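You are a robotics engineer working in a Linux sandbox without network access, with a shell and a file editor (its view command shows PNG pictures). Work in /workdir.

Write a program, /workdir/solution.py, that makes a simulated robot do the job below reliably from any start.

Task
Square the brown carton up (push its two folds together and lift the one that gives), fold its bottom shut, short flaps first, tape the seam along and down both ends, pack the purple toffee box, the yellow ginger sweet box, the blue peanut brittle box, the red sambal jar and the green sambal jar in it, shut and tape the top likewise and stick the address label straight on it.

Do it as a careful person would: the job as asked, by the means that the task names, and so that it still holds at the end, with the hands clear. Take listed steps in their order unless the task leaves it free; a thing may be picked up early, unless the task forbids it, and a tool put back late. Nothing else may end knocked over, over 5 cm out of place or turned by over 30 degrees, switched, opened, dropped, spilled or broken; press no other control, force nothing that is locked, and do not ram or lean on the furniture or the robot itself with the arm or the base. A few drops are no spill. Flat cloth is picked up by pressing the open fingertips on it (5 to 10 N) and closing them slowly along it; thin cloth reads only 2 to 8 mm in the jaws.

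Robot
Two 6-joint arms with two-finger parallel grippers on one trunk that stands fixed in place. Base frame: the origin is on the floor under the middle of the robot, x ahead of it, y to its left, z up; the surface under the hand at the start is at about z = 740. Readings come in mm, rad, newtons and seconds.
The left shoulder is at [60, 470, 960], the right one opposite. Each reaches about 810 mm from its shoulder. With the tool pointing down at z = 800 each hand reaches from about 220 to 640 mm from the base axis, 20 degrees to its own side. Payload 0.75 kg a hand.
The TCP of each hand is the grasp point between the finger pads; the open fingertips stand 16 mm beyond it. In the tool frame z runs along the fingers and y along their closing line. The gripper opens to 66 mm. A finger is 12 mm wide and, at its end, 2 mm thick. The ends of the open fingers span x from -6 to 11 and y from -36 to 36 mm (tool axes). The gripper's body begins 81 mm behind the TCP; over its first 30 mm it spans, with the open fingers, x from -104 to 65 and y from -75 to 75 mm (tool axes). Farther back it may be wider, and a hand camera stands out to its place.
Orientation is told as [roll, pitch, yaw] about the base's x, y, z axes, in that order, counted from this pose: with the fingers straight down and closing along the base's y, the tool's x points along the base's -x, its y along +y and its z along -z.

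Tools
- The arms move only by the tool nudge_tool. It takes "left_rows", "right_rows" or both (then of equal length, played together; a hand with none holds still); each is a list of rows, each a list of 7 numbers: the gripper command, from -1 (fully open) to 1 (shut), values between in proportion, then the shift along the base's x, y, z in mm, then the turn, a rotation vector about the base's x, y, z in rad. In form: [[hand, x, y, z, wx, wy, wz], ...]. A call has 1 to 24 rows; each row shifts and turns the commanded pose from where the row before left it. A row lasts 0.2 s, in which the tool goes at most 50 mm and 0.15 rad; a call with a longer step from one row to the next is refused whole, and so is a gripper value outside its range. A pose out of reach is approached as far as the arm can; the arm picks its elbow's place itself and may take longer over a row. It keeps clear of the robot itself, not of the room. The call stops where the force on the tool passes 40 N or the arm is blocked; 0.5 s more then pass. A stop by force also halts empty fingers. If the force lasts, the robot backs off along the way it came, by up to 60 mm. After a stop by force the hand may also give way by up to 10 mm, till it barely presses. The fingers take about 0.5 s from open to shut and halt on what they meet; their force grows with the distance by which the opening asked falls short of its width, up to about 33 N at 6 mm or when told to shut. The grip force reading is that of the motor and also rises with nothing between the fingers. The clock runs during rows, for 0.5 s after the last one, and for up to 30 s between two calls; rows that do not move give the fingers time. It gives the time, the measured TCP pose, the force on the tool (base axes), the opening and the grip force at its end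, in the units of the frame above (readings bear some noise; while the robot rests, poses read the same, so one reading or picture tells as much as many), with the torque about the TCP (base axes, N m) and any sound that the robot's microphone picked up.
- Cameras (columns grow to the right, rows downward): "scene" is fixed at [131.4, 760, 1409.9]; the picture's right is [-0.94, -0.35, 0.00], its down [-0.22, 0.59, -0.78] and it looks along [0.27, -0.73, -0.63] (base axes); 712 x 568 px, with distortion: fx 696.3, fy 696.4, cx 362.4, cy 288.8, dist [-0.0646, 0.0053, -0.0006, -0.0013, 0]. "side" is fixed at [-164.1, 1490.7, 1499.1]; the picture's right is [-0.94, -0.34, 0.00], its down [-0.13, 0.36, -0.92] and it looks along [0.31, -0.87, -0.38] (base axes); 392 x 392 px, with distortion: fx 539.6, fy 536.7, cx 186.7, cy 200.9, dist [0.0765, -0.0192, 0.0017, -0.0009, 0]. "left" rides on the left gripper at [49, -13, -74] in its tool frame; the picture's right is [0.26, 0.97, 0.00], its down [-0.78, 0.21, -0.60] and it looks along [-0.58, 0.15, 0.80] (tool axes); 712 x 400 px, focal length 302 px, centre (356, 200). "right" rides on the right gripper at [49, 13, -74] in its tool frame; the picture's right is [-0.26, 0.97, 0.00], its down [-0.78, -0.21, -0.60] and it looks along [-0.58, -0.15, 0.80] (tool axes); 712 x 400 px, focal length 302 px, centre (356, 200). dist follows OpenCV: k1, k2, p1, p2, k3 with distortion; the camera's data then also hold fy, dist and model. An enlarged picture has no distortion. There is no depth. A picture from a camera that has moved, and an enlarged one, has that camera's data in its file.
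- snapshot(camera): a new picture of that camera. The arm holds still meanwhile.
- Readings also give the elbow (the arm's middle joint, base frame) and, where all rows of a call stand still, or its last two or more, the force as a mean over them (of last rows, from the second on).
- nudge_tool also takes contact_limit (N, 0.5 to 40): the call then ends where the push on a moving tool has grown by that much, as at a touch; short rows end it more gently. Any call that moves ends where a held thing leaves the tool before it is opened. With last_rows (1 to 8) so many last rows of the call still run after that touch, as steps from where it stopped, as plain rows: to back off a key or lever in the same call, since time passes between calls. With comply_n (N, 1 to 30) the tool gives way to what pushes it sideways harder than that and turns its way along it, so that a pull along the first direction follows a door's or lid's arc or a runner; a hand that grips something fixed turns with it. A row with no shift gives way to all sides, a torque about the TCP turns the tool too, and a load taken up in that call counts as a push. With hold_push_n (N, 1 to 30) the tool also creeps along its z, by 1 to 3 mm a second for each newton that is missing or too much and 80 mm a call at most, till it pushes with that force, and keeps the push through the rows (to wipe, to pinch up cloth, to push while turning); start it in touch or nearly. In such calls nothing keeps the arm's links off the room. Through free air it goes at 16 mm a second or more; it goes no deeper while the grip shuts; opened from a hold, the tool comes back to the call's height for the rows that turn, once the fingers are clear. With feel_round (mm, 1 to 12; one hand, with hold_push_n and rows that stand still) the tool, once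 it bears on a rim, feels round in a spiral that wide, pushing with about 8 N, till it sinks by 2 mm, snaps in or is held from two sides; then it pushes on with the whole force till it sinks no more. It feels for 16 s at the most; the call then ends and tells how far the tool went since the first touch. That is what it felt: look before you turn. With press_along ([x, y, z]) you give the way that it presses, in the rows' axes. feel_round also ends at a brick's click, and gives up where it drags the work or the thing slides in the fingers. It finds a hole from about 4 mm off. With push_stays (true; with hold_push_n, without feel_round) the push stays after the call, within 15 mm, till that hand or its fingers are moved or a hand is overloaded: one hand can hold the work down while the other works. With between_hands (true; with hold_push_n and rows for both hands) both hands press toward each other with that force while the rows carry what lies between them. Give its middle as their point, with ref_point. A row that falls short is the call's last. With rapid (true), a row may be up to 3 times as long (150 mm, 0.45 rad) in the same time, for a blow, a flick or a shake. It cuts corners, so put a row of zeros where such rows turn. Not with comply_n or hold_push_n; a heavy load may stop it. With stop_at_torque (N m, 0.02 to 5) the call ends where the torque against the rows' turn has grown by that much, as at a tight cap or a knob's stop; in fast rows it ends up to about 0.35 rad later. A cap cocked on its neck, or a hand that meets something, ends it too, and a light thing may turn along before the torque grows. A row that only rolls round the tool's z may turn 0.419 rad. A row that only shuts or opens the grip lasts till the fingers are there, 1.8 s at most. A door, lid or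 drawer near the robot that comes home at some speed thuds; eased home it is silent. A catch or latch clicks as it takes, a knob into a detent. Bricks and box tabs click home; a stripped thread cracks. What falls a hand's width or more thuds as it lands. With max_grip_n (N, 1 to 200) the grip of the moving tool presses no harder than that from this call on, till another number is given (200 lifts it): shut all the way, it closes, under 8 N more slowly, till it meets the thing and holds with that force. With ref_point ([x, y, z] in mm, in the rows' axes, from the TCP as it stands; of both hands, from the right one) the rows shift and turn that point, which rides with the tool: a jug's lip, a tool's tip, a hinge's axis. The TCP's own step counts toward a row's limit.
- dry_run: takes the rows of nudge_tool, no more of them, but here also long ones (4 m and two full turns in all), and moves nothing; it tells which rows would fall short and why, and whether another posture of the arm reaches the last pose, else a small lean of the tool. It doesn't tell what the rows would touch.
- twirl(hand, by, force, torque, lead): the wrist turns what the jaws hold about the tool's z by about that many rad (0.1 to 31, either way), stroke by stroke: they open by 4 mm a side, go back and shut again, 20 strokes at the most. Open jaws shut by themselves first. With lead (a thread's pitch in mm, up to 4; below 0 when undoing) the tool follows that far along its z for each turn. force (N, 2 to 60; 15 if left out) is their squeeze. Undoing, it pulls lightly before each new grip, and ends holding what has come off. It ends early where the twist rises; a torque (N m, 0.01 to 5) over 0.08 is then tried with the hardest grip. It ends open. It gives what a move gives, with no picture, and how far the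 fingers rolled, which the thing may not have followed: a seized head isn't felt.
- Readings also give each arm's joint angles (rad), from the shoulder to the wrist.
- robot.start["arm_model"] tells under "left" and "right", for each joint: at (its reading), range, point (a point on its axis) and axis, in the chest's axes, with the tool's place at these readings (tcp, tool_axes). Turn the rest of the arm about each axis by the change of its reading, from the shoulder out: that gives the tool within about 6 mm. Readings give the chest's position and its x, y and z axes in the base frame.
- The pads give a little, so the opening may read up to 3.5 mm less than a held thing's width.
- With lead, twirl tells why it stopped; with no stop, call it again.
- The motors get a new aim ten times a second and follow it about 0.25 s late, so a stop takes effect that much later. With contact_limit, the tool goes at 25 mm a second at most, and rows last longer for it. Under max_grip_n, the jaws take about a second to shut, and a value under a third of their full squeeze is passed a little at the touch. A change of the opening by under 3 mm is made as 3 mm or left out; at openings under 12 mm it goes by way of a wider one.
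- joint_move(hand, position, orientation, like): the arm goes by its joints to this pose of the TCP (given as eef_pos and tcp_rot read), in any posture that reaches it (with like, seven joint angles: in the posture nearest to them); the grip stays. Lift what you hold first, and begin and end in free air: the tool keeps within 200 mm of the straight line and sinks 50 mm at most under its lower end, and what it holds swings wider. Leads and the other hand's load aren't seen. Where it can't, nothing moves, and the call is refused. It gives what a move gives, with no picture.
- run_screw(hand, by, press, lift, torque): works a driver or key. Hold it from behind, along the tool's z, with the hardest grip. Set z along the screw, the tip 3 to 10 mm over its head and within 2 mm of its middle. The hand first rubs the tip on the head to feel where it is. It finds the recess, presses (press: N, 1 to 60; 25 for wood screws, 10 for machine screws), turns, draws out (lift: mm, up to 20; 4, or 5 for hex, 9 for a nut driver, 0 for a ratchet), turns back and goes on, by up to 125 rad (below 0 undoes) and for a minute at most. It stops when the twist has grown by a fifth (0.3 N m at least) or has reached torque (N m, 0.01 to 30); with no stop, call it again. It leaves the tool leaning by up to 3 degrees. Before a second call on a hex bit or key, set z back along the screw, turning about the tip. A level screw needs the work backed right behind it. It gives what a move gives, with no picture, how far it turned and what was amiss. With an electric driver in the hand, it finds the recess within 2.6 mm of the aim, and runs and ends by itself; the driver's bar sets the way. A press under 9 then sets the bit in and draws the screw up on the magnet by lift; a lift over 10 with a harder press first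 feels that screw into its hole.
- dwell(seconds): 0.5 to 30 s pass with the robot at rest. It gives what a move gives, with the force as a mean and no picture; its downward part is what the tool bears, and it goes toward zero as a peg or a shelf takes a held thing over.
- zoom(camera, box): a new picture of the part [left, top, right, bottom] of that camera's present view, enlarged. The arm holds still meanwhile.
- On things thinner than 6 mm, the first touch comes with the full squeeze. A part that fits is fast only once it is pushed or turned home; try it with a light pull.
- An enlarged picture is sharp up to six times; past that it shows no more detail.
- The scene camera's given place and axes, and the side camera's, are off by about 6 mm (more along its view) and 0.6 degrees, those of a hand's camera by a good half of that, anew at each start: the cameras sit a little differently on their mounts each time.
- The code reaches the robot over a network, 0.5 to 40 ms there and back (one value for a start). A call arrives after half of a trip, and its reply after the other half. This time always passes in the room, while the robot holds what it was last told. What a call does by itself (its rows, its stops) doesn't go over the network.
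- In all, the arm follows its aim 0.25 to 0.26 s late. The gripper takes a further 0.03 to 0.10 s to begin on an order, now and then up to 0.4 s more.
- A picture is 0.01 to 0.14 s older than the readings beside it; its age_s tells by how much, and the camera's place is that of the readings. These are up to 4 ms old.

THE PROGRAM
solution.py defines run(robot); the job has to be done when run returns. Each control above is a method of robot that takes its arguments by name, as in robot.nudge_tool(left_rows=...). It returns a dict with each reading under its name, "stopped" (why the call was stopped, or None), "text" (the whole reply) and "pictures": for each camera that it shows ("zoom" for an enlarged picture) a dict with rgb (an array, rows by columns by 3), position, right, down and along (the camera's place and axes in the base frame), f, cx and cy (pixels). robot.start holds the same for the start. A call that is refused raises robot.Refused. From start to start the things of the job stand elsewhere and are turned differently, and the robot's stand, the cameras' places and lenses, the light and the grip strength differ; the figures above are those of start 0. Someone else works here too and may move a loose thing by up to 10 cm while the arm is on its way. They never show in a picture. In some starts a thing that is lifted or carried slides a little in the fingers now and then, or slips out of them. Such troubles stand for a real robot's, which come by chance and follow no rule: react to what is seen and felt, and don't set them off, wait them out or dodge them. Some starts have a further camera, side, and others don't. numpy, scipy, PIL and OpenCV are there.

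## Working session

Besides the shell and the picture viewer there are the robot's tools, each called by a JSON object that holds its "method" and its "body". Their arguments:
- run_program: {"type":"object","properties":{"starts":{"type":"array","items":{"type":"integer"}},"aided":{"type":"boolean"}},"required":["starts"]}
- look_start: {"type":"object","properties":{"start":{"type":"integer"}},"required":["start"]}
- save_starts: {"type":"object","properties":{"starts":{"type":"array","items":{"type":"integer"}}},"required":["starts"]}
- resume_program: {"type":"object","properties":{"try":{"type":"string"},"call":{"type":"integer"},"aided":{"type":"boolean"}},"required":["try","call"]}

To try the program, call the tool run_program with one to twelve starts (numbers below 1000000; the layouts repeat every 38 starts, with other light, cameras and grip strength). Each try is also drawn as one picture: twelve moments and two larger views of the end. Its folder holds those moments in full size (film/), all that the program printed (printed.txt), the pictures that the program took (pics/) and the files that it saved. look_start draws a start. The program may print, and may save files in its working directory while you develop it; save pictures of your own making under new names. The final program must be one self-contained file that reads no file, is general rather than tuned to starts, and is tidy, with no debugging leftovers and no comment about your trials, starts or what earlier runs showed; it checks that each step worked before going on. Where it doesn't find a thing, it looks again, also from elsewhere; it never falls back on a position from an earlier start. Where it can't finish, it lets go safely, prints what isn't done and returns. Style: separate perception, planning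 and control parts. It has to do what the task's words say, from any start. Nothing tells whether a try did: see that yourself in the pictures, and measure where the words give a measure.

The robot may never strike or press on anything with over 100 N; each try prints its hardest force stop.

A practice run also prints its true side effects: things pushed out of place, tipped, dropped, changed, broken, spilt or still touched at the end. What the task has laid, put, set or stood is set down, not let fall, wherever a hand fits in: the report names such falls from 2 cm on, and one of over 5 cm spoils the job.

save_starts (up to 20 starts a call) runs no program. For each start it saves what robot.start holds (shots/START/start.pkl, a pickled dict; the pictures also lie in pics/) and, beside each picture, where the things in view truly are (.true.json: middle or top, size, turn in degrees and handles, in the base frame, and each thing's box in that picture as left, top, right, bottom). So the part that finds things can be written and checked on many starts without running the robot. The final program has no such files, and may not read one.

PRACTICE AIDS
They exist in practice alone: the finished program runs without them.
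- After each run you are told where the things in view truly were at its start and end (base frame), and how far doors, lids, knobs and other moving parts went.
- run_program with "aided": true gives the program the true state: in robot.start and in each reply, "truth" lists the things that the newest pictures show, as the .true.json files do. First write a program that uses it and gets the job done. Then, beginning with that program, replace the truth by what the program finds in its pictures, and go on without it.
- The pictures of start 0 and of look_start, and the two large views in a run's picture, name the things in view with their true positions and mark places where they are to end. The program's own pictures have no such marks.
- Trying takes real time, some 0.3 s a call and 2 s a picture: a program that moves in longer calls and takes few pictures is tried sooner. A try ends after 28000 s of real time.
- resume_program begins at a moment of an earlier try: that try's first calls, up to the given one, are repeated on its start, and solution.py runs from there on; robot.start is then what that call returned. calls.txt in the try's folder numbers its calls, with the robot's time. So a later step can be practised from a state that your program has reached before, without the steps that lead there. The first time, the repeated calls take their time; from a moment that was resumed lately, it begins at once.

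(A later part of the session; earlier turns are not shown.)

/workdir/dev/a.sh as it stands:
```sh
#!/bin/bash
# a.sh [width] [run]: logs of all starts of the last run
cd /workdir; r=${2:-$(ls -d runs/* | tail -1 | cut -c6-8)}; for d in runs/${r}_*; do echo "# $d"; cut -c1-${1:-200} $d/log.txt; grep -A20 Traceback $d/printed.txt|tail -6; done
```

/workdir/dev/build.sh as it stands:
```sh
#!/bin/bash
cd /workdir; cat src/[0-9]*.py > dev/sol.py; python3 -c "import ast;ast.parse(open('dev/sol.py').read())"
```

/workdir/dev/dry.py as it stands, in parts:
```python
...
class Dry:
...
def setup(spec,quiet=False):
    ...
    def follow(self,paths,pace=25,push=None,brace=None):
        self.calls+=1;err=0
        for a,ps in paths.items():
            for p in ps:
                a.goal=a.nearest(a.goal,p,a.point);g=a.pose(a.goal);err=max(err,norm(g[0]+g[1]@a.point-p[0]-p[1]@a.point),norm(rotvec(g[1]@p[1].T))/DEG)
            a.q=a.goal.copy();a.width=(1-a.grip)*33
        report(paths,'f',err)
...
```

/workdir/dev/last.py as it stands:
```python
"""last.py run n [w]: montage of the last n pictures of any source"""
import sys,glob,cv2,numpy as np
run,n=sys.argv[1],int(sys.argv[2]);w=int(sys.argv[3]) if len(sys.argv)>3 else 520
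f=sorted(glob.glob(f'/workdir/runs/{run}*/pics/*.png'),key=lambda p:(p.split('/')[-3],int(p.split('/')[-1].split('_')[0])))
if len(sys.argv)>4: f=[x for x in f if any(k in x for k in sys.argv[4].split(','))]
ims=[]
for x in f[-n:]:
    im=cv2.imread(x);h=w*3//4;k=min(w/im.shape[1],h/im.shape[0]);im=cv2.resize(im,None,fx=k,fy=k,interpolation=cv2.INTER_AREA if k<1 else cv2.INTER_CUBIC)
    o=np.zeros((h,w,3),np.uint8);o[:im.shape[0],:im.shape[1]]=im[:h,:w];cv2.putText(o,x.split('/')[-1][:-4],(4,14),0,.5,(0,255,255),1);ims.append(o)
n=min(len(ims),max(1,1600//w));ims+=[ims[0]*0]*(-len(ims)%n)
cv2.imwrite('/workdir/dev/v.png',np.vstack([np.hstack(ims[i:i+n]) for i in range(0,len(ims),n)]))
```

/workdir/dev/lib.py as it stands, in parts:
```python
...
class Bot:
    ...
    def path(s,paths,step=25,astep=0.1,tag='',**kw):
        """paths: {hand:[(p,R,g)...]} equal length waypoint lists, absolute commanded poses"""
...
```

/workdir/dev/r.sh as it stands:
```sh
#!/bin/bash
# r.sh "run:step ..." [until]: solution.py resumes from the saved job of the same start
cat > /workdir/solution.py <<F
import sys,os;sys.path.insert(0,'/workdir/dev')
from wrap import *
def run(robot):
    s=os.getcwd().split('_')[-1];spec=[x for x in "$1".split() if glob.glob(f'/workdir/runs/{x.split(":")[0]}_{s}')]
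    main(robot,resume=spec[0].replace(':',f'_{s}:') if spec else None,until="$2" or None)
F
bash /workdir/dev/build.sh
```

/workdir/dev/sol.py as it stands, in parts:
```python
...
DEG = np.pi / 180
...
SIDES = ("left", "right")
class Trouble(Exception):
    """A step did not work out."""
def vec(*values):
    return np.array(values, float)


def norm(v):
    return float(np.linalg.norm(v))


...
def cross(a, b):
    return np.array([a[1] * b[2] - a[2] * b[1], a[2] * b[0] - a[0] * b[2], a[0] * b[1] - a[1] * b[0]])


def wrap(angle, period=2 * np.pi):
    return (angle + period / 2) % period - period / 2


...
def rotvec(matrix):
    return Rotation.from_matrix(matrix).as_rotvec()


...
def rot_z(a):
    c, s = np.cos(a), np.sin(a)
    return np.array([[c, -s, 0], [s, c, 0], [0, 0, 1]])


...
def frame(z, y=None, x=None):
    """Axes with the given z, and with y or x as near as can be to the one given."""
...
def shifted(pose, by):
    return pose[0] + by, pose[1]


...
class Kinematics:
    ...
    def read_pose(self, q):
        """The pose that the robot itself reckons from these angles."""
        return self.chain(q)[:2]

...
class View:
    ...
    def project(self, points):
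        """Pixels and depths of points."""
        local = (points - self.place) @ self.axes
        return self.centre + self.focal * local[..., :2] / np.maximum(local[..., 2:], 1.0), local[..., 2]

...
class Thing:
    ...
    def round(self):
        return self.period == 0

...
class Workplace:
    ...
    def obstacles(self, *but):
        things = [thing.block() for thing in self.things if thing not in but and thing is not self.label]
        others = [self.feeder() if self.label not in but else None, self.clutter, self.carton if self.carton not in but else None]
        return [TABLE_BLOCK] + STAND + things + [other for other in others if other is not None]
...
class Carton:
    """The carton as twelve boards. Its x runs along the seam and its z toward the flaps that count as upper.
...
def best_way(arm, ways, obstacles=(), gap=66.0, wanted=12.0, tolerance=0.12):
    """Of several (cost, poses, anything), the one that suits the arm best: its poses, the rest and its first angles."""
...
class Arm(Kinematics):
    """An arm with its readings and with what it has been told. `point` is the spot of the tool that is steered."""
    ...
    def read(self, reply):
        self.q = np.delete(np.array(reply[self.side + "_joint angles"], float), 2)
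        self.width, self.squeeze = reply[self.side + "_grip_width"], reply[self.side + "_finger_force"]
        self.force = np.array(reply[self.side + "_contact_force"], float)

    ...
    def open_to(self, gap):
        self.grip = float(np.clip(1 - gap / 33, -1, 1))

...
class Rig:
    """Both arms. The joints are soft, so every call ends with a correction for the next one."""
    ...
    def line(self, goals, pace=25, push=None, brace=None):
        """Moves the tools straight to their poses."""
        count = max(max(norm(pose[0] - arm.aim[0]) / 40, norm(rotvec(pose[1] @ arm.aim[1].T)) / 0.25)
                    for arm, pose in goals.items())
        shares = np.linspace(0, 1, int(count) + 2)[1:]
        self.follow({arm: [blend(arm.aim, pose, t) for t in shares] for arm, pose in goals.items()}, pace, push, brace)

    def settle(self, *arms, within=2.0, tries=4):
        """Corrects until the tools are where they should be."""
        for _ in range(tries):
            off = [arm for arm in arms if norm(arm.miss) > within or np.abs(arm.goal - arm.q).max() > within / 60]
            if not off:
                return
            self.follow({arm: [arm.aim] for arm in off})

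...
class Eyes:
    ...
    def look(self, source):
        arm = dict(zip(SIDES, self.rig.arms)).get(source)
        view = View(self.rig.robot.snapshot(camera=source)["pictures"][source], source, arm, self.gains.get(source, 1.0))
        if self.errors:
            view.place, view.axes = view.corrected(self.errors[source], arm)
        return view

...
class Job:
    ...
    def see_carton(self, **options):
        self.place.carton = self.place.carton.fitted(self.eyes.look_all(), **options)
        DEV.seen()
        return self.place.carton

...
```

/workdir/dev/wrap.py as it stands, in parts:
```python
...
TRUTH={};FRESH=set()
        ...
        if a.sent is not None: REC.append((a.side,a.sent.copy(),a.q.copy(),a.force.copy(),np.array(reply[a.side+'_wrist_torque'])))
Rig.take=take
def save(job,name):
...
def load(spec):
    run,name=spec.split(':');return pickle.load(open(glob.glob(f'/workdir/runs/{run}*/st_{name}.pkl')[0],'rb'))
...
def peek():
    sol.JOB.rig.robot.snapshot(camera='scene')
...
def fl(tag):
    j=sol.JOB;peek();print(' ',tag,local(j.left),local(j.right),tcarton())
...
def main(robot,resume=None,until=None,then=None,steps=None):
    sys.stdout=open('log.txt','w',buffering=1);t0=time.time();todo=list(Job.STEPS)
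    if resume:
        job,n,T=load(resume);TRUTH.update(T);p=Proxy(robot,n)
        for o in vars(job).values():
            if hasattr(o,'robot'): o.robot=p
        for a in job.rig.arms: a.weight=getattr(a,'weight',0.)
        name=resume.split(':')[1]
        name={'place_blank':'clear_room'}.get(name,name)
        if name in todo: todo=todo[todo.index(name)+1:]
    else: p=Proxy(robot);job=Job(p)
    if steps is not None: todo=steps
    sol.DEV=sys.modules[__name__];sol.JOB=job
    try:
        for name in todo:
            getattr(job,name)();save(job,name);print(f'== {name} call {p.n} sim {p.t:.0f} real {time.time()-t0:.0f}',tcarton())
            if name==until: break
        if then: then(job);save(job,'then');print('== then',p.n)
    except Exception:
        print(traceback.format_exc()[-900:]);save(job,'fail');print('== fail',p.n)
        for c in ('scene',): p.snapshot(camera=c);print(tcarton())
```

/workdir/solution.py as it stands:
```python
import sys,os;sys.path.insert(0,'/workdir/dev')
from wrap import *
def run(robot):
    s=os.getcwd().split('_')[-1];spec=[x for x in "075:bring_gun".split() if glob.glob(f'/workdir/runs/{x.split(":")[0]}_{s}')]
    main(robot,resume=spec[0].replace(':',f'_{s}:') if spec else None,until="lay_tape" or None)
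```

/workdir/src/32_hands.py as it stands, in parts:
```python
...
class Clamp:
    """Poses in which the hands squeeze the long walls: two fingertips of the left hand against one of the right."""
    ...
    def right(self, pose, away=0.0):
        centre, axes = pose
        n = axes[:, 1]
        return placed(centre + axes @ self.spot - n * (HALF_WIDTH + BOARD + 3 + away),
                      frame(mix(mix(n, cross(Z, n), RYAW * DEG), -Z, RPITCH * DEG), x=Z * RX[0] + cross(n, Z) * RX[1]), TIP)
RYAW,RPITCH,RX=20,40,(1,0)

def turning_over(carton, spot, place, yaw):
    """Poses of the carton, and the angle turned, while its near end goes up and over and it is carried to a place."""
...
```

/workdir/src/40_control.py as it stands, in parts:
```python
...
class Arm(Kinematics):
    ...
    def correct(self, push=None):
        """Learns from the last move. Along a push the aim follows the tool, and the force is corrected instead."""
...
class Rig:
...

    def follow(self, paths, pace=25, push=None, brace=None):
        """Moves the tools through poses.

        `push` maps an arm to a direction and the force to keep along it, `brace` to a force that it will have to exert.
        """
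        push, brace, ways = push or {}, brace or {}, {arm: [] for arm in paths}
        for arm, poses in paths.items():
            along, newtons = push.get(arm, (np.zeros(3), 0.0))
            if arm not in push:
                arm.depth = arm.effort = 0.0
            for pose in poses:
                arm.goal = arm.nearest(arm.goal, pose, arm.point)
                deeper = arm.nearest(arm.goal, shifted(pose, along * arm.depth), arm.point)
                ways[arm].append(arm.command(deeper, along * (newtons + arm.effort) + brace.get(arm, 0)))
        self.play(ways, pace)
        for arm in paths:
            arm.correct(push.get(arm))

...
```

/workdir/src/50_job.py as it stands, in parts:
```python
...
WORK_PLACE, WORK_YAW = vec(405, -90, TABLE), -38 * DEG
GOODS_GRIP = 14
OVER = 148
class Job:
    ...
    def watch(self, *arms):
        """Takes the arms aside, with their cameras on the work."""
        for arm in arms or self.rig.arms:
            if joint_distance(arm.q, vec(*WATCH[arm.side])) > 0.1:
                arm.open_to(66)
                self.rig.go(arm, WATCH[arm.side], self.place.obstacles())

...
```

```bash
cd /workdir; python3 - <<'E'
s=open('src/32_hands.py').read()
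s=s.replace("frame(mix(mix(n, cross(Z, n), RYAW * DEG), -Z, RPITCH * DEG), x=Z * RX[0] + cross(n, Z) * RX[1]), TIP)\nRYAW,RPITCH,RX=20,40,(1,0)","frame(mix(mix(n, cross(Z, n), 22 * DEG), -Z, 40 * DEG), x=cross(Z, n)), TIP)")
open('src/32_hands.py','w').write(s)
s=open('src/56_tape.py').read()
import re
s=re.sub(r";DEV.snap\(.*\)","",s);s=re.sub(r" +DEV.snap\(.*\)\n","",s)
s+="        rig.line({left: shifted(left.aim, Z * 60 + n * 30)}, 15)\n"
open('src/56_tape.py','w').write(s)
s=open('src/50_job.py').read()
s=s.replace("GOODS_GRIP = 14","PACK_PLACE, PACK_YAW = vec(370, 60, TABLE), 0.0\nGOODS_GRIP, SQUEEZE = 14, 13")
open('src/50_job.py','w').write(s)
E
cat > src/58_move.py <<'E'

    def squeeze(self, clamp, pose, pitch):
        """Holds the carton between the hands at this pose, or moves it there."""
        n = pose[-1][1][:, 1]
        self.rig.follow({self.left: [clamp.left(p, t) for p, t in zip(pose, pitch)], self.right: [clamp.right(p) for p in pose]},
                        20, {self.right: (n, SQUEEZE)}, {self.left: -n * SQUEEZE})
        DEV.fl('sq')
        if abs((self.left.where - self.right.where) @ n - 2 * (HALF_WIDTH + BOARD + 3)) > 18:
            raise Trouble("the carton is not between the hands")

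    def take_carton(self, clamp, pitch):
        rig, left, right, pose = self.rig, self.left, self.right, self.place.carton.pose
        left.open_to(66)
        right.open_to(0)
        for arm, before in ((left, clamp.left(pose, pitch, 25)), (right, clamp.right(pose, 25))):
            rig.go(arm, best_way(arm, [(0, [before], None)])[2], self.place.obstacles(), 15)
        rig.settle(left, right, within=3.5, tries=2)
        rig.line({left: clamp.left(pose, pitch, 2), right: clamp.right(pose, 2)}, 10)
        for _ in range(2):
            self.squeeze(clamp, [pose], [pitch])

    def leave_carton(self, clamp, pose, pitch):
        self.rig.follow({self.left: [clamp.left(pose, pitch, away) for away in (2, 30)],
                         self.right: [clamp.right(pose, away) for away in (2, 30)]}, 10)
        self.watch()
        self.see_carton()

    def turn_over(self):
        """Squeezes the carton between the hands and turns it onto its taped bottom."""
        clamp = Clamp(-40, -25)
        poses, angles = zip(*turning_over(self.place.carton, clamp.spot, PACK_PLACE, PACK_YAW))
        pitches = np.interp(angles, (0, np.pi), (45, -32))
        self.take_carton(clamp, pitches[0])
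        for part in (slice(1, 3), slice(3, 7), slice(7, 11), slice(11, 15), slice(15, 19), slice(19, 21)):
            self.squeeze(clamp, poses[part], pitches[part])
        self.squeeze(clamp, [shifted(poses[-1], -Z * 6)], pitches[-1:])
        carton = self.place.carton = Carton(PACK_PLACE + Z * (HALF_HEIGHT + BOARD), rot_z(PACK_YAW), np.pi / 2)
        carton.lower[:] = np.pi / 2
        self.leave_carton(clamp, poses[-1], pitches[-1])
E
cat > src/90_steps.py <<'E'

    STEPS = ("survey", "clear_room", "square_up", "stand_up", "fold_short_flaps", "fold_long_flaps", "take_gun", "bring_gun", "lay_tape", "put_gun_back", "turn_over")
E
bash dev/r.sh "079:lay_tape"; cd dev; python3 - <<'E'
from dry import *
j=setup('079_start26:lay_tape');j.fake=22
j.rig.line({j.left:shifted(j.left.aim,Z*60)})
for s in "put_gun_back turn_over".split(): print(s);getattr(j,s)()
E
```

```text
f l q[41 38 53 42 74 -9] mg0.51 body107 link210 st170 ob247 apart78
put_gun_back
s3 r q[  17    9  139 -113    9  -56] mg0.61 body101 link218 st142 ob223 apart305
f r q[  17   17  139 -142   14  -26] mg0.52 body98 link196 st139 ob222 apart314
f r q[  17   24  138 -155   19  -13] mg0.30 body99 link184 st138 ob222 apart326
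f r q[  17   23  139 -156   19  -12] mg0.28 body101 link187 st138 ob422 apart326
f r q[  17    5  143 -121    9  -48] mg0.54 body115 link235 st125 ob438 apart308
turn_over
s3 l q[  34   57   47   47   81 -104] mg0.18 body72 link156 st134 ob196 apart336
s2 r q[ 38   8 142 113  31 -38] mg0.55 body57 link197 st111 ob454 apart229
f l q[  36   56   47   47   79 -103] mg0.19 body58 link138 st134 ob199 r q[ 39  11 137 112  29 -35] mg0.63 body38 link178 st122 ob436 apart184
f l q[  37   56   47   47   79 -103] mg0.19 body57 link137 st134 ob199 r q[ 39  11 137 111  29 -34] mg0.64 body36 link177 st123 ob434 apart180
f l q[  37   56   47   47   79 -103] mg0.19 body57 link137 st134 ob199 r q[ 39  11 137 111  29 -34] mg0.64 body36 link177 st123 ob434 apart180
f l q[  37   54   46   47   82 -100] mg0.22 body64 link151 st138 ob204 r q[ 39   6 136 101  27 -22] mg0.65 body54 link194 st136 ob440 apart180
f l q[ 27  44  64  67  91 -71] mg0.40 body141 link229 st161 ob222 r q[ 33  10 110  60  49   8] mg1.00 body56 link191 st213 ob377 apart181
f l q[ 19  34 110 102  81 -57] mg0.58 body161 link263 st180 ob109 r q[33 31 82 53 68  4] mg0.63 body11 link124 st184 ob280 apart181
f l q[ 19  20 124 109  62  -7] mg0.81 body174 link291 st200 ob101 r q[35 35 75 52 68  8] mg0.56 body11 link120 st177 ob269 apart181
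f l q[ 21  28 115  86  51  44] mg0.69 body143 link264 st190 ob86 r q[35 43 79 57 62 -2] mg0.43 body-27 link45 st163 ob228 apart181
f l q[ 21  32 114  89  51  38] mg0.61 body142 link257 st183 ob78 r q[35 46 79 58 60 -6] mg0.37 body-39 link20 st157 ob215 apart181
f l q[ 21  33 114  89  51  37] mg0.59 body142 link255 st181 ob78 r q[35 46 79 59 60 -6] mg0.36 body-33 link14 st155 ob212 apart181
f l q[ 17  31 117  86  53  37] mg0.63 body74 link190 st185 ob64 r q[ 32  43  84  58  61 -10] mg0.42 body52 link178 st162 ob227 apart240
s4 l q[  9 -14  85  -4  72 -76] mg0.89 body392 link370 st223 ob341 apart534
s1 r q[-13 -13  96   6 101 -49] mg0.37 body500 link465 st223 ob583 apart761
```

```bash
cd /workdir; sed -i 's/^        clamp = Clamp(-40, -25)/        DEV.zoom()\n&/' src/58_move.py; cat >> dev/wrap.py <<'E'
def zoom(half=150):
    j=sol.JOB;v=j.eyes.look('scene');px,d=v.project(j.place.carton.centre);h=half*v.focal[0]/d
    j.rig.robot.zoom(camera='scene',box=[int(x) for x in np.clip((px[0]-h*1.2,px[1]-h,px[0]+h*1.2,px[1]+h),0,(711,567,711,567))])
E
bash dev/r.sh "075:bring_gun"
```

```text
(no output)
```

{"method": "resume_program", "body": {"try": "075_start26", "call": 238, "aided": true}}

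```text
start 26: the program ran to its end; ended at 400 s after 83 calls; force stops 1, the hardest at 43 N; side effects: paket is still touched; paket back is still touched; paket front top is still touched; picture: runs/080_start26/film.png
truly, at the start (base frame, mm): brown carton middle [465.0, 85.0, 742.0], turned -90.0 degrees; purple toffee box middle [489.0, 298.0, 756.0], turned -166.0 degrees; brown carton inside top [420.0, 85.0, 828.0], turned -90.0 degrees; yellow ginger sweet box middle [442.0, 471.0, 755.0], turned 134.0 degrees; blue peanut brittle box middle [679.0, 365.0, 757.0], turned 179.0 degrees; red sambal jar middle [332.0, 299.0, 770.0], turned 37.0 degrees; green sambal jar middle [319.0, 446.0, 770.0], turned -176.0 degrees; address label middle [685.0, -250.0, 815.0], turned -90.0 degrees; brown carton back bottom flap middle [371.0, -85.0, 752.0], turned to 0.0 degrees (shut 90.0, open 0.0); brown carton front bottom flap middle [371.0, 85.0, 742.0], turned to 0.0 degrees (shut 90.0, open 0.0); brown carton left bottom flap middle [375.0, 120.0, 749.0], turned to 0.0 degrees (shut 90.0, open 0.0); brown carton back wall middle [465.0, -85.0, 752.0], turned to 178.0 degrees (shut 90.0, open 0.0); brown carton left wall middle [465.0, 120.0, 749.0], turned to 2.0 degrees (shut 90.0, open 0.0); brown carton back top flap middle [559.0, -85.0, 752.0], turned to 0.0 degrees (shut 90.0, open 0.0); brown carton front top flap middle [559.0, 85.0, 742.0], turned to 0.0 degrees (shut 90.0, open 0.0); brown carton left top flap middle [555.0, 120.0, 749.0], turned to 0.0 degrees (shut 90.0, open 0.0)
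truly, at the end (base frame, mm): brown carton middle [413.0, -21.0, 792.0], turned -178.0 degrees; purple toffee box middle [542.0, 531.0, 756.0], turned -90.0 degrees; brown carton inside top [409.0, 66.0, 748.0], turned -178.0 degrees; yellow ginger sweet box middle [442.0, 471.0, 755.0], turned 134.0 degrees; blue peanut brittle box middle [679.0, 365.0, 757.0], turned 179.0 degrees; red sambal jar middle [528.0, 396.0, 770.0], turned 15.0 degrees; green sambal jar middle [319.0, 446.0, 770.0], turned -176.0 degrees; address label middle [685.0, -250.0, 815.0], turned -90.0 degrees; brown carton front top flap middle [413.0, -21.0, 886.0], turned to 0.4 degrees (shut 90.0, open 0.0); brown carton back top flap middle [399.0, 151.0, 886.0], turned to 1.5 degrees (shut 90.0, open 0.0); brown carton back wall middle [399.0, 152.0, 792.0], turned to 92.3 degrees (shut 90.0, open 0.0); brown carton back bottom flap middle [401.0, 109.0, 742.0], turned to 90.2 degrees (shut 90.0, open 0.0); brown carton front bottom flap middle [411.0, 22.0, 742.0], turned to 90.2 degrees (shut 90.0, open 0.0); brown carton left top flap middle [528.0, 71.0, 882.0], turned to -0.2 degrees (shut 90.0, open 0.0); brown carton left wall middle [528.0, 71.0, 792.0], turned to 87.7 degrees (shut 90.0, open 0.0); brown carton left bottom flap middle [484.0, 67.0, 746.0], turned to 90.0 degrees (shut 90.0, open 0.0)
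truly, parts that move: brown carton back bottom flap turns from 90 (shut) to 0 (open) degrees: 0 at the start, 0 to 90.3 on the way, 90.2 at the end; brown carton front bottom flap turns from 90 (shut) to 0 (open) degrees: 0 at the start, 0 to 90.3 on the way, 90.2 at the end; brown carton left bottom flap turns from 90 (shut) to 0 (open) degrees: 0 at the start, 0 to 90.9 on the way, 90 at the end; brown carton back wall turns from 90 (shut) to 0 (open) degrees: 178 at the start, 92.1 to 178 on the way, 92.3 at the end; brown carton left wall turns from 90 (shut) to 0 (open) degrees: 2 at the start, 2 to 88 on the way, 87.7 at the end; brown carton back top flap turns from 90 (shut) to 0 (open) degrees: 0 at the start, -1.6 to 3.4 on the way, 1.5 at the end; brown carton front top flap turns from 90 (shut) to 0 (open) degrees: 0 at the start, 0 to 0.4 on the way, 0.4 at the end; brown carton left top flap turns from 90 (shut) to 0 (open) degrees: 0 at the start, -0.2 to 0 on the way, -0.2 at the end
```

```bash
cd /workdir; bash dev/a.sh 170 | grep -v "^  \[-\?[0-9 ]* .*true"; python3 dev/last.py 080 15 320 zoom,scene
```

```text
# runs/080_start26
  start R[149   2  -8]m[ 0 -2  2]F[ 2  3 -4] true[153   7  -5] w22 L[-68   6  56] T[350, -158, 877] -38/90 
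  land R[133  -3  -8]m[4 3 2]F[ 4  3 -4] true[139   3  -5] w22 L[-68   6  56] T[349, -158, 877] -38/90 
  land R[115   1  64]m[-3 -1  2]F[ 3  3 -1] true[122  10  66] w22 L[-68   5  56] T[348, -158, 877] -38/90 
  left off R[47  1 64]m[-2 -1  3]F[2 1 3] true[52  6 66] w22 L[-76  -4  64] T[350, -157, 876] -38/90 
  left on R[46  0 63]m[-1  0  4]F[0 1 2] true[54  4 65] w22 L[-44  61  55] T[351, -155, 876] -38/90 
  land R[-135    0   39]m[-3  0  8]F[-6  2 -4] true[-135    5   37] w22 L[-44  61  55] T[351, -155, 876] -38/90 
  [286]  heard: snap
== lay_tape call 288 sim 353 real 87 T[352, -150, 876] -37/90 w88,88~ B 91 90 90 90 T -0~ 0~ -0~ 1
== put_gun_back call 296 sim 370 real 102 T[352, -150, 876] -37/90 w88,88~ B 91 90 90 90 T -0~ 0~ -0~ 1
  sq L[-40  88 -25]m[0 4 0]F[-3 18  0] R[-41 -92 -25]m[1 1 0]F[ -2 -22   2] T[346, -159, 876] -38/90 w88,88~ B 91 90 90 90 T -0 0~ -0~ 0
  sq L[-40  88 -25]m[0 3 0]F[-4 17  0] R[-40 -92 -24]m[ 0  0 -1]F[  0 -18   6] T[346, -159, 876] -38/90 w88,88~ B 91 90 90 90 T -0 0~ -0~ 0
  sq L[-42  84  -1]m[2 7 4]F[ 0 14 -2] R[-42 -97  -6]m[2 5 9]F[  0 -14  -3] T[345, -164, 891] -38/90 w88,88~ B 91 90~ 90 90 T -0 0~ 0 0
  sq L[-92 120  73]m[ 4 15  9]F[ 0 11 -2] R[-22 -45  86]m[-7  7 -4]F[  3 -12   0] T[359, -117, 923] 169/97 w88,88~ B 90 90 90 90 T -0 0~ 0 3
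  sq L[-136  155   57]m[ 2 15  0]F[ 0  5 -3] R[-23  17  65]m[ 2  8 -7]F[ 0 -6  0] T[355, -63, 903] 179/91 w88,88~ B 90 90~ 90 90 T -0 0~ 0 2
  sq L[-146  194   57]m[3 0 0]F[-5  6 -3] R[-40  49  68]m[ 10  -1 -10]F[ 5 -6  1] T[356, -26, 934] -178/89 w88,88~ B 90 90~ 90 90 T -0 0 0~ 2
  sq L[-139  207  -19]m[ -3 -13  -9]F[-12  10   1] R[-36  59 -27]m[  6 -10  -1]F[ 8 -9  0] T[404, -18, 798] -178/85 w88,88~ B 90 90~ 90 90 T -0 0~ 0 2
  sq L[-137  210  -39]m[ -5 -17 -18]F[-26  19  21] R[-32  65 -33]m[  2 -16 -24]F[ 11 -31  20] T[410, -21, 792] -178/90 w88,88~ B 90 90~ 90 90 T -0 0~ 0 2
  [320] stopped in row 2 (right hand): the force on the tool passed its limit at 43 N (the readings are from after the stop); the commanded pose is now the measured one 
^^^^^^^^^^^^^^^^^^^^^^^^^^^^^^
  File "/workdir/dev/sol.py", line 1649, in squeeze
    self.rig.follow({self.left: [clamp.left(p, t) for p, t in zip(pose, pitch)], self.right: [clamp.right(p) for p in pose]},
    ~~~~~~~~~~~~~~~^^^^^^^^^^^^^^^^^^^^^^^^^^^^^^^^^^^^^^^^^^^^^^^^^^^^^^^^^^^^^^^^^^^^^^^^^^^^^^^^^^^^^^^^^^^^^^^^^^^^^^^^^^
                    20, {self.right: (n, SQUEEZE)}, {self.left: -n * SQUEEZE})
                    ^^^^^^^^^^^^^^^^^^^^^^^^^^^^^^^^^^^^^^^^^^^^^^^^^^^^^^^^^^
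  File "/workdir/dev/sol.py", line 1130, in follow
    self.play(ways, pace)
    ~~~~~~~~~^^^^^^^^^^^^
  File "/workdir/dev/sol.py", line 1099, in play
    raise Trouble("an arm was stopped: " + reply["stopped"])
sol.Trouble: an arm was stopped: stopped in row 2 (right hand): the force on the tool passed its limit at 43 N (the readings are from after the stop); the commanded pose 

== fail 320
T[413, -21, 792] -178/90 w88,88~ B 90 90~ 90 90 T -0 0~ 0 2
```

View /workdir/dev/v.png

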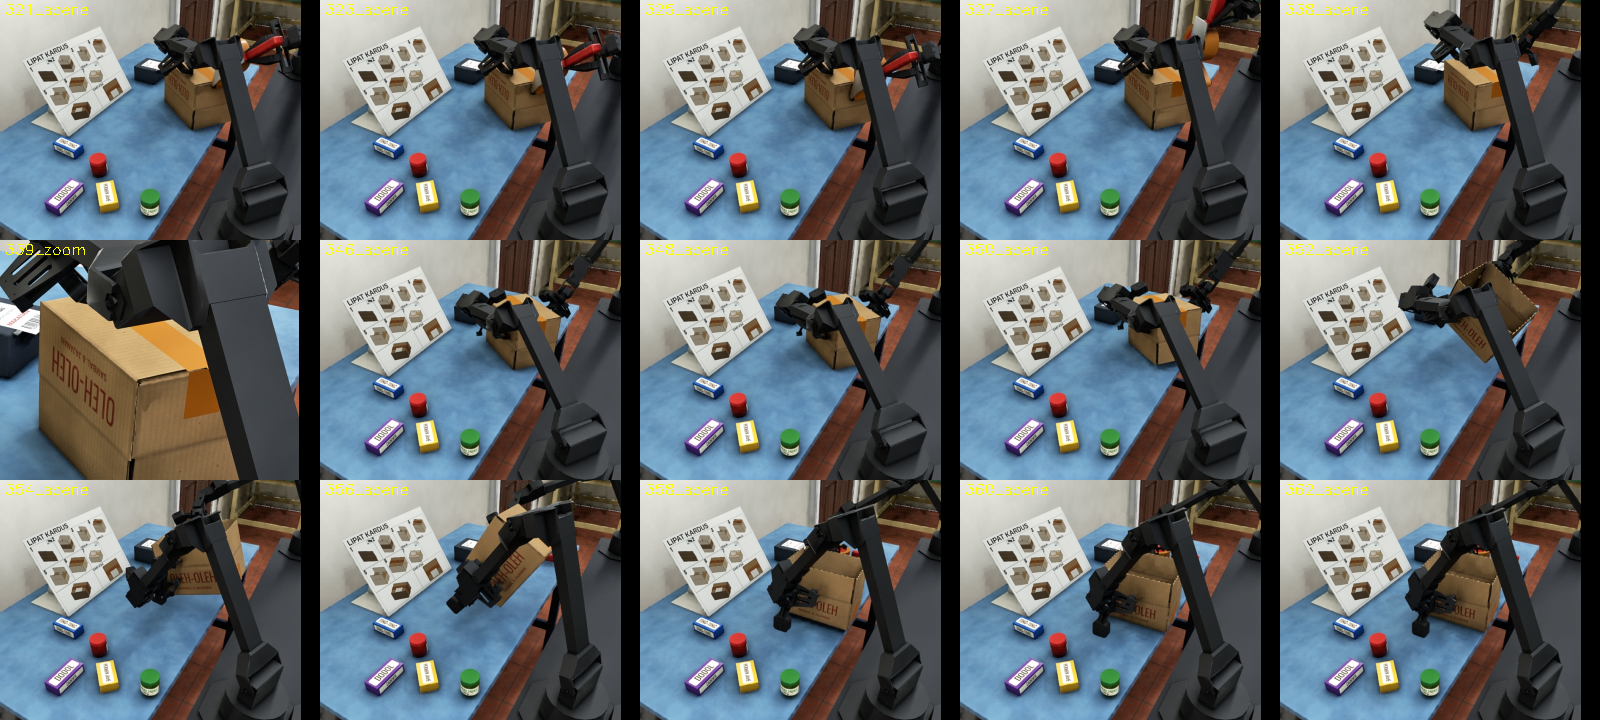

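```bash
cd /workdir; python3 - <<'E'
s=open('src/40_control.py').read()
s=s.replace('''    def follow(self, paths, pace=25, push=None, brace=None):''','''    def follow(self, paths, pace=25, push=None, brace=None, learn=True):''')
s=s.replace('''        for arm in paths:
            arm.correct(push.get(arm))''','''        for arm in paths if learn else ():
            arm.correct(push.get(arm))''')
open('src/40_control.py','w').write(s)
s=open('src/58_move.py').read()
s=s.replace("20, {self.right: (n, SQUEEZE)}, {self.left: -n * SQUEEZE})","20, brace={self.left: -n * SQUEEZE, self.right: n * SQUEEZE}, learn=False)")
s=s.replace('''        rig.line({left: clamp.left(pose, pitch, 2), right: clamp.right(pose, 2)}, 10)
        for _ in range(2):
            self.squeeze(clamp, [pose], [pitch])''','''        rig.follow({left: [clamp.left(pose, pitch)], right: [clamp.right(pose)]}, 10, learn=False)
        self.squeeze(clamp, [pose], [pitch])''')
s=s.replace("self.right: [clamp.right(pose, away) for away in (2, 30)]}, 10)","self.right: [clamp.right(pose, away) for away in (2, 30)]}, 10, learn=False)")
s=s.replace("        DEV.zoom()\n","")
open('src/58_move.py','w').write(s)
E
bash dev/r.sh "080:put_gun_back"
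```

```text
(no output)
```

{"method": "resume_program", "body": {"try": "080_start26", "call": 296, "aided": true}}

```text
start 26: the program ran to its end; ended at 386 s after 9 calls; force stops 0; side effects: paket is still touched; paket back is still touched; picture: runs/081_start26/film.png
truly, at the start (base frame, mm): brown carton middle [465.0, 85.0, 742.0], turned -90.0 degrees; purple toffee box middle [489.0, 298.0, 756.0], turned -166.0 degrees; brown carton inside top [420.0, 85.0, 828.0], turned -90.0 degrees; yellow ginger sweet box middle [442.0, 471.0, 755.0], turned 134.0 degrees; blue peanut brittle box middle [679.0, 365.0, 757.0], turned 179.0 degrees; red sambal jar middle [332.0, 299.0, 770.0], turned 37.0 degrees; green sambal jar middle [319.0, 446.0, 770.0], turned -176.0 degrees; address label middle [685.0, -250.0, 815.0], turned -90.0 degrees; brown carton back bottom flap middle [371.0, -85.0, 752.0], turned to 0.0 degrees (shut 90.0, open 0.0); brown carton front bottom flap middle [371.0, 85.0, 742.0], turned to 0.0 degrees (shut 90.0, open 0.0); brown carton left bottom flap middle [375.0, 120.0, 749.0], turned to 0.0 degrees (shut 90.0, open 0.0); brown carton back wall middle [465.0, -85.0, 752.0], turned to 178.0 degrees (shut 90.0, open 0.0); brown carton left wall middle [465.0, 120.0, 749.0], turned to 2.0 degrees (shut 90.0, open 0.0); brown carton back top flap middle [559.0, -85.0, 752.0], turned to 0.0 degrees (shut 90.0, open 0.0); brown carton front top flap middle [559.0, 85.0, 742.0], turned to 0.0 degrees (shut 90.0, open 0.0); brown carton left top flap middle [555.0, 120.0, 749.0], turned to 0.0 degrees (shut 90.0, open 0.0)
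truly, at the end (base frame, mm): brown carton middle [348.0, -159.0, 876.0], turned -38.0 degrees; purple toffee box middle [542.0, 531.0, 756.0], turned -90.0 degrees; brown carton inside top [401.0, -90.0, 921.0], turned -38.0 degrees; yellow ginger sweet box middle [442.0, 471.0, 755.0], turned 134.0 degrees; blue peanut brittle box middle [679.0, 365.0, 757.0], turned 179.0 degrees; red sambal jar middle [528.0, 396.0, 770.0], turned 15.0 degrees; green sambal jar middle [319.0, 446.0, 770.0], turned -176.0 degrees; address label middle [685.0, -250.0, 815.0], turned -90.0 degrees; brown carton back wall middle [458.0, -25.0, 876.0], turned to 92.1 degrees (shut 90.0, open 0.0); brown carton front top flap middle [348.0, -158.0, 783.0], turned to 0.7 degrees (shut 90.0, open 0.0); brown carton front bottom flap middle [374.0, -125.0, 927.0], turned to 90.3 degrees (shut 90.0, open 0.0); brown carton back bottom flap middle [432.0, -59.0, 927.0], turned to 90.3 degrees (shut 90.0, open 0.0); brown carton back top flap middle [458.0, -25.0, 783.0], turned to 0.5 degrees (shut 90.0, open 0.0); brown carton left bottom flap middle [340.0, -45.0, 923.0], turned to 90.9 degrees (shut 90.0, open 0.0); brown carton left wall middle [307.0, -17.0, 876.0], turned to 87.9 degrees (shut 90.0, open 0.0); brown carton left top flap middle [307.0, -17.0, 787.0], turned to -0.0 degrees (shut 90.0, open 0.0)
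truly, parts that move: brown carton back bottom flap turns from 90 (shut) to 0 (open) degrees: 0 at the start, 0 to 90.3 on the way, 90.3 at the end; brown carton front bottom flap turns from 90 (shut) to 0 (open) degrees: 0 at the start, 0 to 90.3 on the way, 90.3 at the end; brown carton left bottom flap turns from 90 (shut) to 0 (open) degrees: 0 at the start, 0 to 90.9 on the way, 90.9 at the end; brown carton back wall turns from 90 (shut) to 0 (open) degrees: 178 at the start, 92.1 to 178 on the way, 92.1 at the end; brown carton left wall turns from 90 (shut) to 0 (open) degrees: 2 at the start, 2 to 88 on the way, 87.9 at the end; brown carton back top flap turns from 90 (shut) to 0 (open) degrees: 0 at the start, -1.6 to 0.9 on the way, 0.5 at the end; brown carton front top flap turns from 90 (shut) to 0 (open) degrees: 0 at the start, 0 to 0.7 on the way, 0.7 at the end; brown carton left top flap turns from 90 (shut) to 0 (open) degrees: 0 at the start, 0 to 0 on the way, -0 at the end
```

```bash
cd /workdir; bash dev/a.sh 170
```

```text
# runs/081_start26
  sq L[-40  89 -25]m[0 3 0]F[-2 19  0] R[-40 -91 -25]m[ 0 -1  0]F[  0 -20   1] T[347, -158, 876] -37/90 w88,88~ B 91 90 90 90 T -0 0~ -0~ 0
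  [304] stopped in row 2 (left hand): the arm was blocked; the commanded pose is now the measured one 
itches[part])
    ~~~~~~~~~~~~^^^^^^^^^^^^^^^^^^^^^^^^^^^^^^^^^^^
  File "/workdir/dev/sol.py", line 1649, in squeeze
    self.rig.follow({self.left: [clamp.left(p, t) for p, t in zip(pose, pitch)], self.right: [clamp.right(p) for p in pose]},
    ~~~~~~~~~~~~~~~^^^^^^^^^^^^^^^^^^^^^^^^^^^^^^^^^^^^^^^^^^^^^^^^^^^^^^^^^^^^^^^^^^^^^^^^^^^^^^^^^^^^^^^^^^^^^^^^^^^^^^^^^^
                    20, brace={self.left: -n * SQUEEZE, self.right: n * SQUEEZE}, learn=False)
                    ^^^^^^^^^^^^^^^^^^^^^^^^^^^^^^^^^^^^^^^^^^^^^^^^^^^^^^^^^^^^^^^^^^^^^^^^^^
  File "/workdir/dev/sol.py", line 1130, in follow
    self.play(ways, pace)
    ~~~~~~~~~^^^^^^^^^^^^
  File "/workdir/dev/sol.py", line 1099, in play
    raise Trouble("an arm was stopped: " + reply["stopped"])
sol.Trouble: an arm was stopped: stopped in row 2 (left hand): the arm was blocked; the commanded pose is now the measured one

== fail 304
T[348, -159, 876] -38/90 w88,88~ B 91 90 90 90 T -0 0~ -0~ 0
```

```bash
cd /workdir; python3 - <<'E'
import sys;sys.path.insert(0,'dev')
from wrap import *
A={s:Arm(s) for s in SIDES}
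def lag(r):
    a=A[r[0]];p,q=a.read_pose(r[1]),a.read_pose(r[2]);return norm(p[0]-q[0]),norm(rotvec(p[1]@q[1].T))/DEG
for run in ('081_start26','080_start26'):
    R=pickle.load(open(f'runs/{run}/rec.pkl','rb'));print(run,[(r[0][0],round(lag(r)[0]),round(lag(r)[1],1)) for r in R[-20:]])
al=[]
for f in glob.glob('runs/0[67]*/rec.pkl'):
    for r in pickle.load(open(f,'rb')): al.append((*lag(r),r[0],f[5:16]))
print([(round(a),round(b,1),c,d) for a,b,c,d in sorted(al)[-12:]])
E
grep -h -i blocked runs/*/log.txt runs/*/printed.txt | cut -c1-120 | sort | uniq -c | sort -rn | head
```

```text
081_start26 [('l', 8, 1.2), ('r', 6, 1.2), ('l', 10, 1.4), ('r', 1, 0.8), ('l', 10, 1.4), ('r', 1, 0.8), ('l', 9, 1.2), ('r', 1, 0.7), ('l', 12, 1.4), ('r', 7, 1.0), ('l', 85, 7.7), ('r', 24, 3.5), ('l', 99, 8.4), ('r', 50, 3.8)]
080_start26 [('l', 12, 1.3), ('r', 8, 1.1), ('l', 84, 7.3), ('r', 26, 3.5), ('l', 81, 7.3), ('r', 20, 2.8), ('l', 78, 7.3), ('r', 30, 3.8), ('l', 43, 3.9), ('r', 17, 1.8), ('l', 16, 1.3), ('r', 17, 2.6), ('l', 22, 2.6), ('r', 21, 2.4), ('l', 31, 3.6), ('r', 37, 3.5), ('l', 41, 5.0), ('r', 43, 3.1), ('l', 58, 7.0), ('r', 40, 3.0)]
[(52, 5.5, 'right', '066_start33'), (52, 5.7, 'right', '068_start13'), (52, 5.6, 'right', '075_start26'), (53, 3.8, 'right', '066_start33'), (53, 5.2, 'right', '067_start33'), (53, 6.5, 'right', '075_start26'), (59, 7.1, 'right', '070_start26'), (65, 6.5, 'left', '073_start26'), (65, 7.9, 'right', '075_start26'), (86, 4.5, 'right', '066_start33'), (93, 8.4, 'right', '075_start26'), (115, 12.2, 'left', '073_start26')]
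      1 sol.Trouble: an arm was stopped: stopped in row 9 (right hand): the arm was blocked; the commanded pose is now the measu
      1 sol.Trouble: an arm was stopped: stopped in row 5 (left hand): the arm was blocked (hand on something outside); the comm
      1 sol.Trouble: an arm was stopped: stopped in row 2 (left hand): the arm was blocked; the commanded pose is now the measur
      1  t=204.4 | l p=[451.4  23.3 961.2] dp=[81.6 55.4 39.1] dR=[-9.4  2.5  1.7] F=[ 2.4 -1.3 -2.2] w=66.0/0 ## stopped in row
      1  t=202.5 | l p=[448.9  28.7 983.6] dp=[77.4 53.2 53.3] dR=[-1.2 -5.1  7.5] F=[ 0.8  2.5 -0.4] w=66.0/0 | r p=[ 374.8 -10
      1  t=200.7 | l p=[439.6  24.3 995.3] dp=[70.9 51.1 32.2] dR=[ 2.  -1.8  7. ] F=[-0.4  0.4  0.1] w=66.0/0 | r p=[ 366.5 -11
      1  t=19.3 | r p=[ 455.5 -190.1  850.9] dp=[ 18.6 -23.8  -6.1] dR=[-1.3 -0.6 -1.7] F=[2.3 0.4 0.3] w=66.0/0 ## stopped in r
      1  t=146.6 | l p=[440.7  20.2 973.8] dp=[94.5 66.3 38. ] dR=[-9.8  3.   1.9] F=[ 1.8 -1.7 -0.2] w=65.7/0 ## stopped in row
      1  t=144.7 | l p=[439.9  26.4 995.7] dp=[92.4 64.7 51.6] dR=[-1.6 -2.9  8.2] F=[ 0.3  0.3 -0.4] w=65.7/0 | r p=[ 370.8 -11
      1  t=142.9 | l p=[ 427.7   22.6 1015.9] dp=[79.5 59.6 42. ] dR=[-0.1  0.4  5.4] F=[-0.9  1.5  0.2] w=65.7/0 | r p=[ 361.5 
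```

```bash
cd /workdir; sed -i 's/GOODS_GRIP, SQUEEZE = 14, 13/GOODS_GRIP, SQUEEZE = 14, 8/' src/50_job.py; python3 - <<'E'
w=open('dev/wrap.py').read()
w=w.replace("Rig.take=take","""        if a.sent is not None and not reply.get('stopped'):
            lag=norm(a.read_pose(a.sent)[0]-a.read_pose(a.q)[0])
            if lag>72: print(f'  LAG {a.side} {lag:.0f}')
Rig.take=take""")
w=w.replace("print(traceback.format_exc()[-900:]);","import traceback as tb;e=sys.exc_info();print('FAIL',repr(e[1])[:160],'@',' > '.join(f'{f.name}:{f.lineno}' for f in tb.extract_tb(e[2])[1:]));")
open('dev/wrap.py','w').write(w)
E
bash dev/r.sh "080:put_gun_back"
```

```text
(no output)
```

{"method": "resume_program", "body": {"try": "080_start26", "call": 296, "aided": true}}

```text
start 26: the program ran to its end; ended at 412 s after 28 calls; force stops 0; side effects: none; picture: runs/082_start26/film.png
truly, at the start (base frame, mm): brown carton middle [465.0, 85.0, 742.0], turned -90.0 degrees; purple toffee box middle [489.0, 298.0, 756.0], turned -166.0 degrees; brown carton inside top [420.0, 85.0, 828.0], turned -90.0 degrees; yellow ginger sweet box middle [442.0, 471.0, 755.0], turned 134.0 degrees; blue peanut brittle box middle [679.0, 365.0, 757.0], turned 179.0 degrees; red sambal jar middle [332.0, 299.0, 770.0], turned 37.0 degrees; green sambal jar middle [319.0, 446.0, 770.0], turned -176.0 degrees; address label middle [685.0, -250.0, 815.0], turned -90.0 degrees; brown carton back bottom flap middle [371.0, -85.0, 752.0], turned to 0.0 degrees (shut 90.0, open 0.0); brown carton front bottom flap middle [371.0, 85.0, 742.0], turned to 0.0 degrees (shut 90.0, open 0.0); brown carton left bottom flap middle [375.0, 120.0, 749.0], turned to 0.0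 degrees (shut 90.0, open 0.0); brown carton back wall middle [465.0, -85.0, 752.0], turned to 178.0 degrees (shut 90.0, open 0.0); brown carton left wall middle [465.0, 120.0, 749.0], turned to 2.0 degrees (shut 90.0, open 0.0); brown carton back top flap middle [559.0, -85.0, 752.0], turned to 0.0 degrees (shut 90.0, open 0.0); brown carton front top flap middle [559.0, 85.0, 742.0], turned to 0.0 degrees (shut 90.0, open 0.0); brown carton left top flap middle [555.0, 120.0, 749.0], turned to 0.0 degrees (shut 90.0, open 0.0)
truly, at the end (base frame, mm): brown carton middle [405.0, -34.0, 792.0], turned 179.0 degrees; purple toffee box middle [542.0, 531.0, 756.0], turned -90.0 degrees; brown carton inside top [406.0, 53.0, 748.0], turned 179.0 degrees; yellow ginger sweet box middle [442.0, 471.0, 755.0], turned 134.0 degrees; blue peanut brittle box middle [679.0, 365.0, 757.0], turned 179.0 degrees; red sambal jar middle [528.0, 396.0, 770.0], turned 15.0 degrees; green sambal jar middle [319.0, 446.0, 770.0], turned -176.0 degrees; address label middle [685.0, -250.0, 815.0], turned -90.0 degrees; red tape gun middle [472.0, -370.0, 769.0], turned 2.0 degrees; brown carton back top flap middle [401.0, 139.0, 886.0], turned to 1.3 degrees (shut 90.0, open 0.0)
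truly, parts that move: brown carton back bottom flap turns from 90 (shut) to 0 (open) degrees: 0 at the start, 0 to 90.3 on the way, 90.2 at the end; brown carton front bottom flap turns from 90 (shut) to 0 (open) degrees: 0 at the start, 0 to 90.3 on the way, 90.2 at the end; brown carton left bottom flap turns from 90 (shut) to 0 (open) degrees: 0 at the start, 0 to 90.9 on the way, 90 at the end; brown carton back wall turns from 90 (shut) to 0 (open) degrees: 178 at the start, 92.1 to 178 on the way, 92.1 at the end; brown carton left wall turns from 90 (shut) to 0 (open) degrees: 2 at the start, 2 to 87.9 on the way, 87.9 at the end; brown carton back top flap turns from 90 (shut) to 0 (open) degrees: 0 at the start, 0 to 4.4 on the way, 1.3 at the end; brown carton front top flap turns from 90 (shut) to 0 (open) degrees: 0 at the start, 0 to 0.8 on the way, 0.8 at the end; brown carton left top flap turns from 90 (shut) to 0 (open) degrees: 0 at the start, 0 to 0 on the way, -0 at the end
```

```bash
cd /workdir; bash dev/a.sh 170
```

```text
# runs/082_start26
  sq L[-41  90 -27]m[1 2 2]F[ 0 12  0] R[-40 -91 -25]m[0 0 0]F[  0 -13   4] T[346, -158, 876] -38/90 w88,88~ B 91 90~ 90 90 T -0 0~ -0~ 1
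  sq L[-42  88  -7]m[ 2  4 10]F[-1 10 -2] R[-44 -94  -2]m[4 2 4]F[  0 -11  -2] T[345, -159, 897] -38/93 w88,88~ B 91 90~ 90 90 T -0 0~ 1 1
  sq L[-88 131  72]m[ 0  4 10]F[ 2 11 -2] R[-30 -39  82]m[1 1 0]F[  3 -12  -1] T[362, -107, 917] 167/94 w88,88 B 90 90~ 90 90 T -0 0~ 1 2
  sq L[-131  167   52]m[-2  2  6]F[-3  8 -2] R[-27  23  59]m[ 5  1 -1]F[  4 -11  -1] T[378, -56, 903] -180/91 w88,88 B 90 90~ 90 90 T -0 0~ 1 3
  sq L[-142  194   50]m[-1  0  7]F[-4  9 -2] R[-35  49  62]m[ 4 -1 -5]F[ 7 -6  1] T[380, -30, 914] 173/97 w88,88~ B 90 90~ 90 90 T -0 0~ 1 4
  sq L[-142  193  -30]m[0 1 2]F[-8  8  1] R[-31  50 -22]m[ 0 -2 -6]F[ 7 -6  1] T[404, -35, 815] 180/95 w88,88~ B 90 90~ 90 90 T -0 0~ 1 1
  sq L[-135  191  -40]m[ -7   3 -17]F[-19  11  20] R[-24  49 -47]m[-7  0 -9]F[ 10 -13   6] T[408, -37, 792] -180/90 w88,88~ B 90 90~ 90 90 T -0 0~ 1 1
  sq L[-133  193  -40]m[ -9   1 -22]F[-21  10  22] R[-23  49 -53]m[-8 -1 -9]F[  8 -11   4] T[409, -37, 792] 180/90 w88,88~ B 90 90~ 90 90 T -0 0~ 1 1
   M[400  55 794] yaw2 cor90 up[0 0 0 0] lo[90 90 90 90] sh0.98 | T[405, -34, 792] 179/90 w88~,88~ B 90~ 90~ 90~ 90~ T -0~ 0~ 1~ 1
== turn_over call 324 sim 412 real 66 T[405, -34, 792] 179/90 w88~,88~ B 90~ 90~ 90~ 90~ T -0~ 0~ 1~ 1
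```

```bash
cd /workdir; cat >> dev/wrap.py <<'E'
def cl(pose):
    j=sol.JOB;peek();T=TRUTH;I=lambda v:np.round(v).astype(int)
    f=[T[n] for n in FRESH if 'back' in n and 'flap' in n or 'front' in n and 'flap' in n];w=[T[n] for n in FRESH if 'wall' in n]
    if not f or not w or 'brown carton' not in FRESH: return print('  ?')
    s=vec(*f[0]['axis']);s*=np.sign(s@pose[1][:,0]);z=vec(*w[0]['axis']);z*=np.sign(z@pose[1][:,2]);R=frame(z,x=s);c=vec(*T['brown carton']['centre'])+R[:,1]*86.8
    p,A=j.left.now;tips=[(p+A@vec(2.5,k*34,16)-c)@R for k in (-1,1)]
    print('  err',I(c-pose[0]),'rot',I(rotvec(R@pose[1].T)@pose[1]/DEG),'L',I(tips[0]),I(tips[1]),'R',I((j.right.where-c)@R),'F',I(j.left.force),I(j.right.force))
E
sed -i "s/DEV.fl('sq')/DEV.cl(pose[-1])/; s/for part in (slice(1, 3), slice(3, 7), slice(7, 11), slice(11, 15), slice(15, 19), slice(19, 21)):/for part in [slice(k, k + 2) for k in range(1, 21, 2)]:/" src/58_move.py; bash dev/r.sh "080:put_gun_back"
```

```text
(no output)
```

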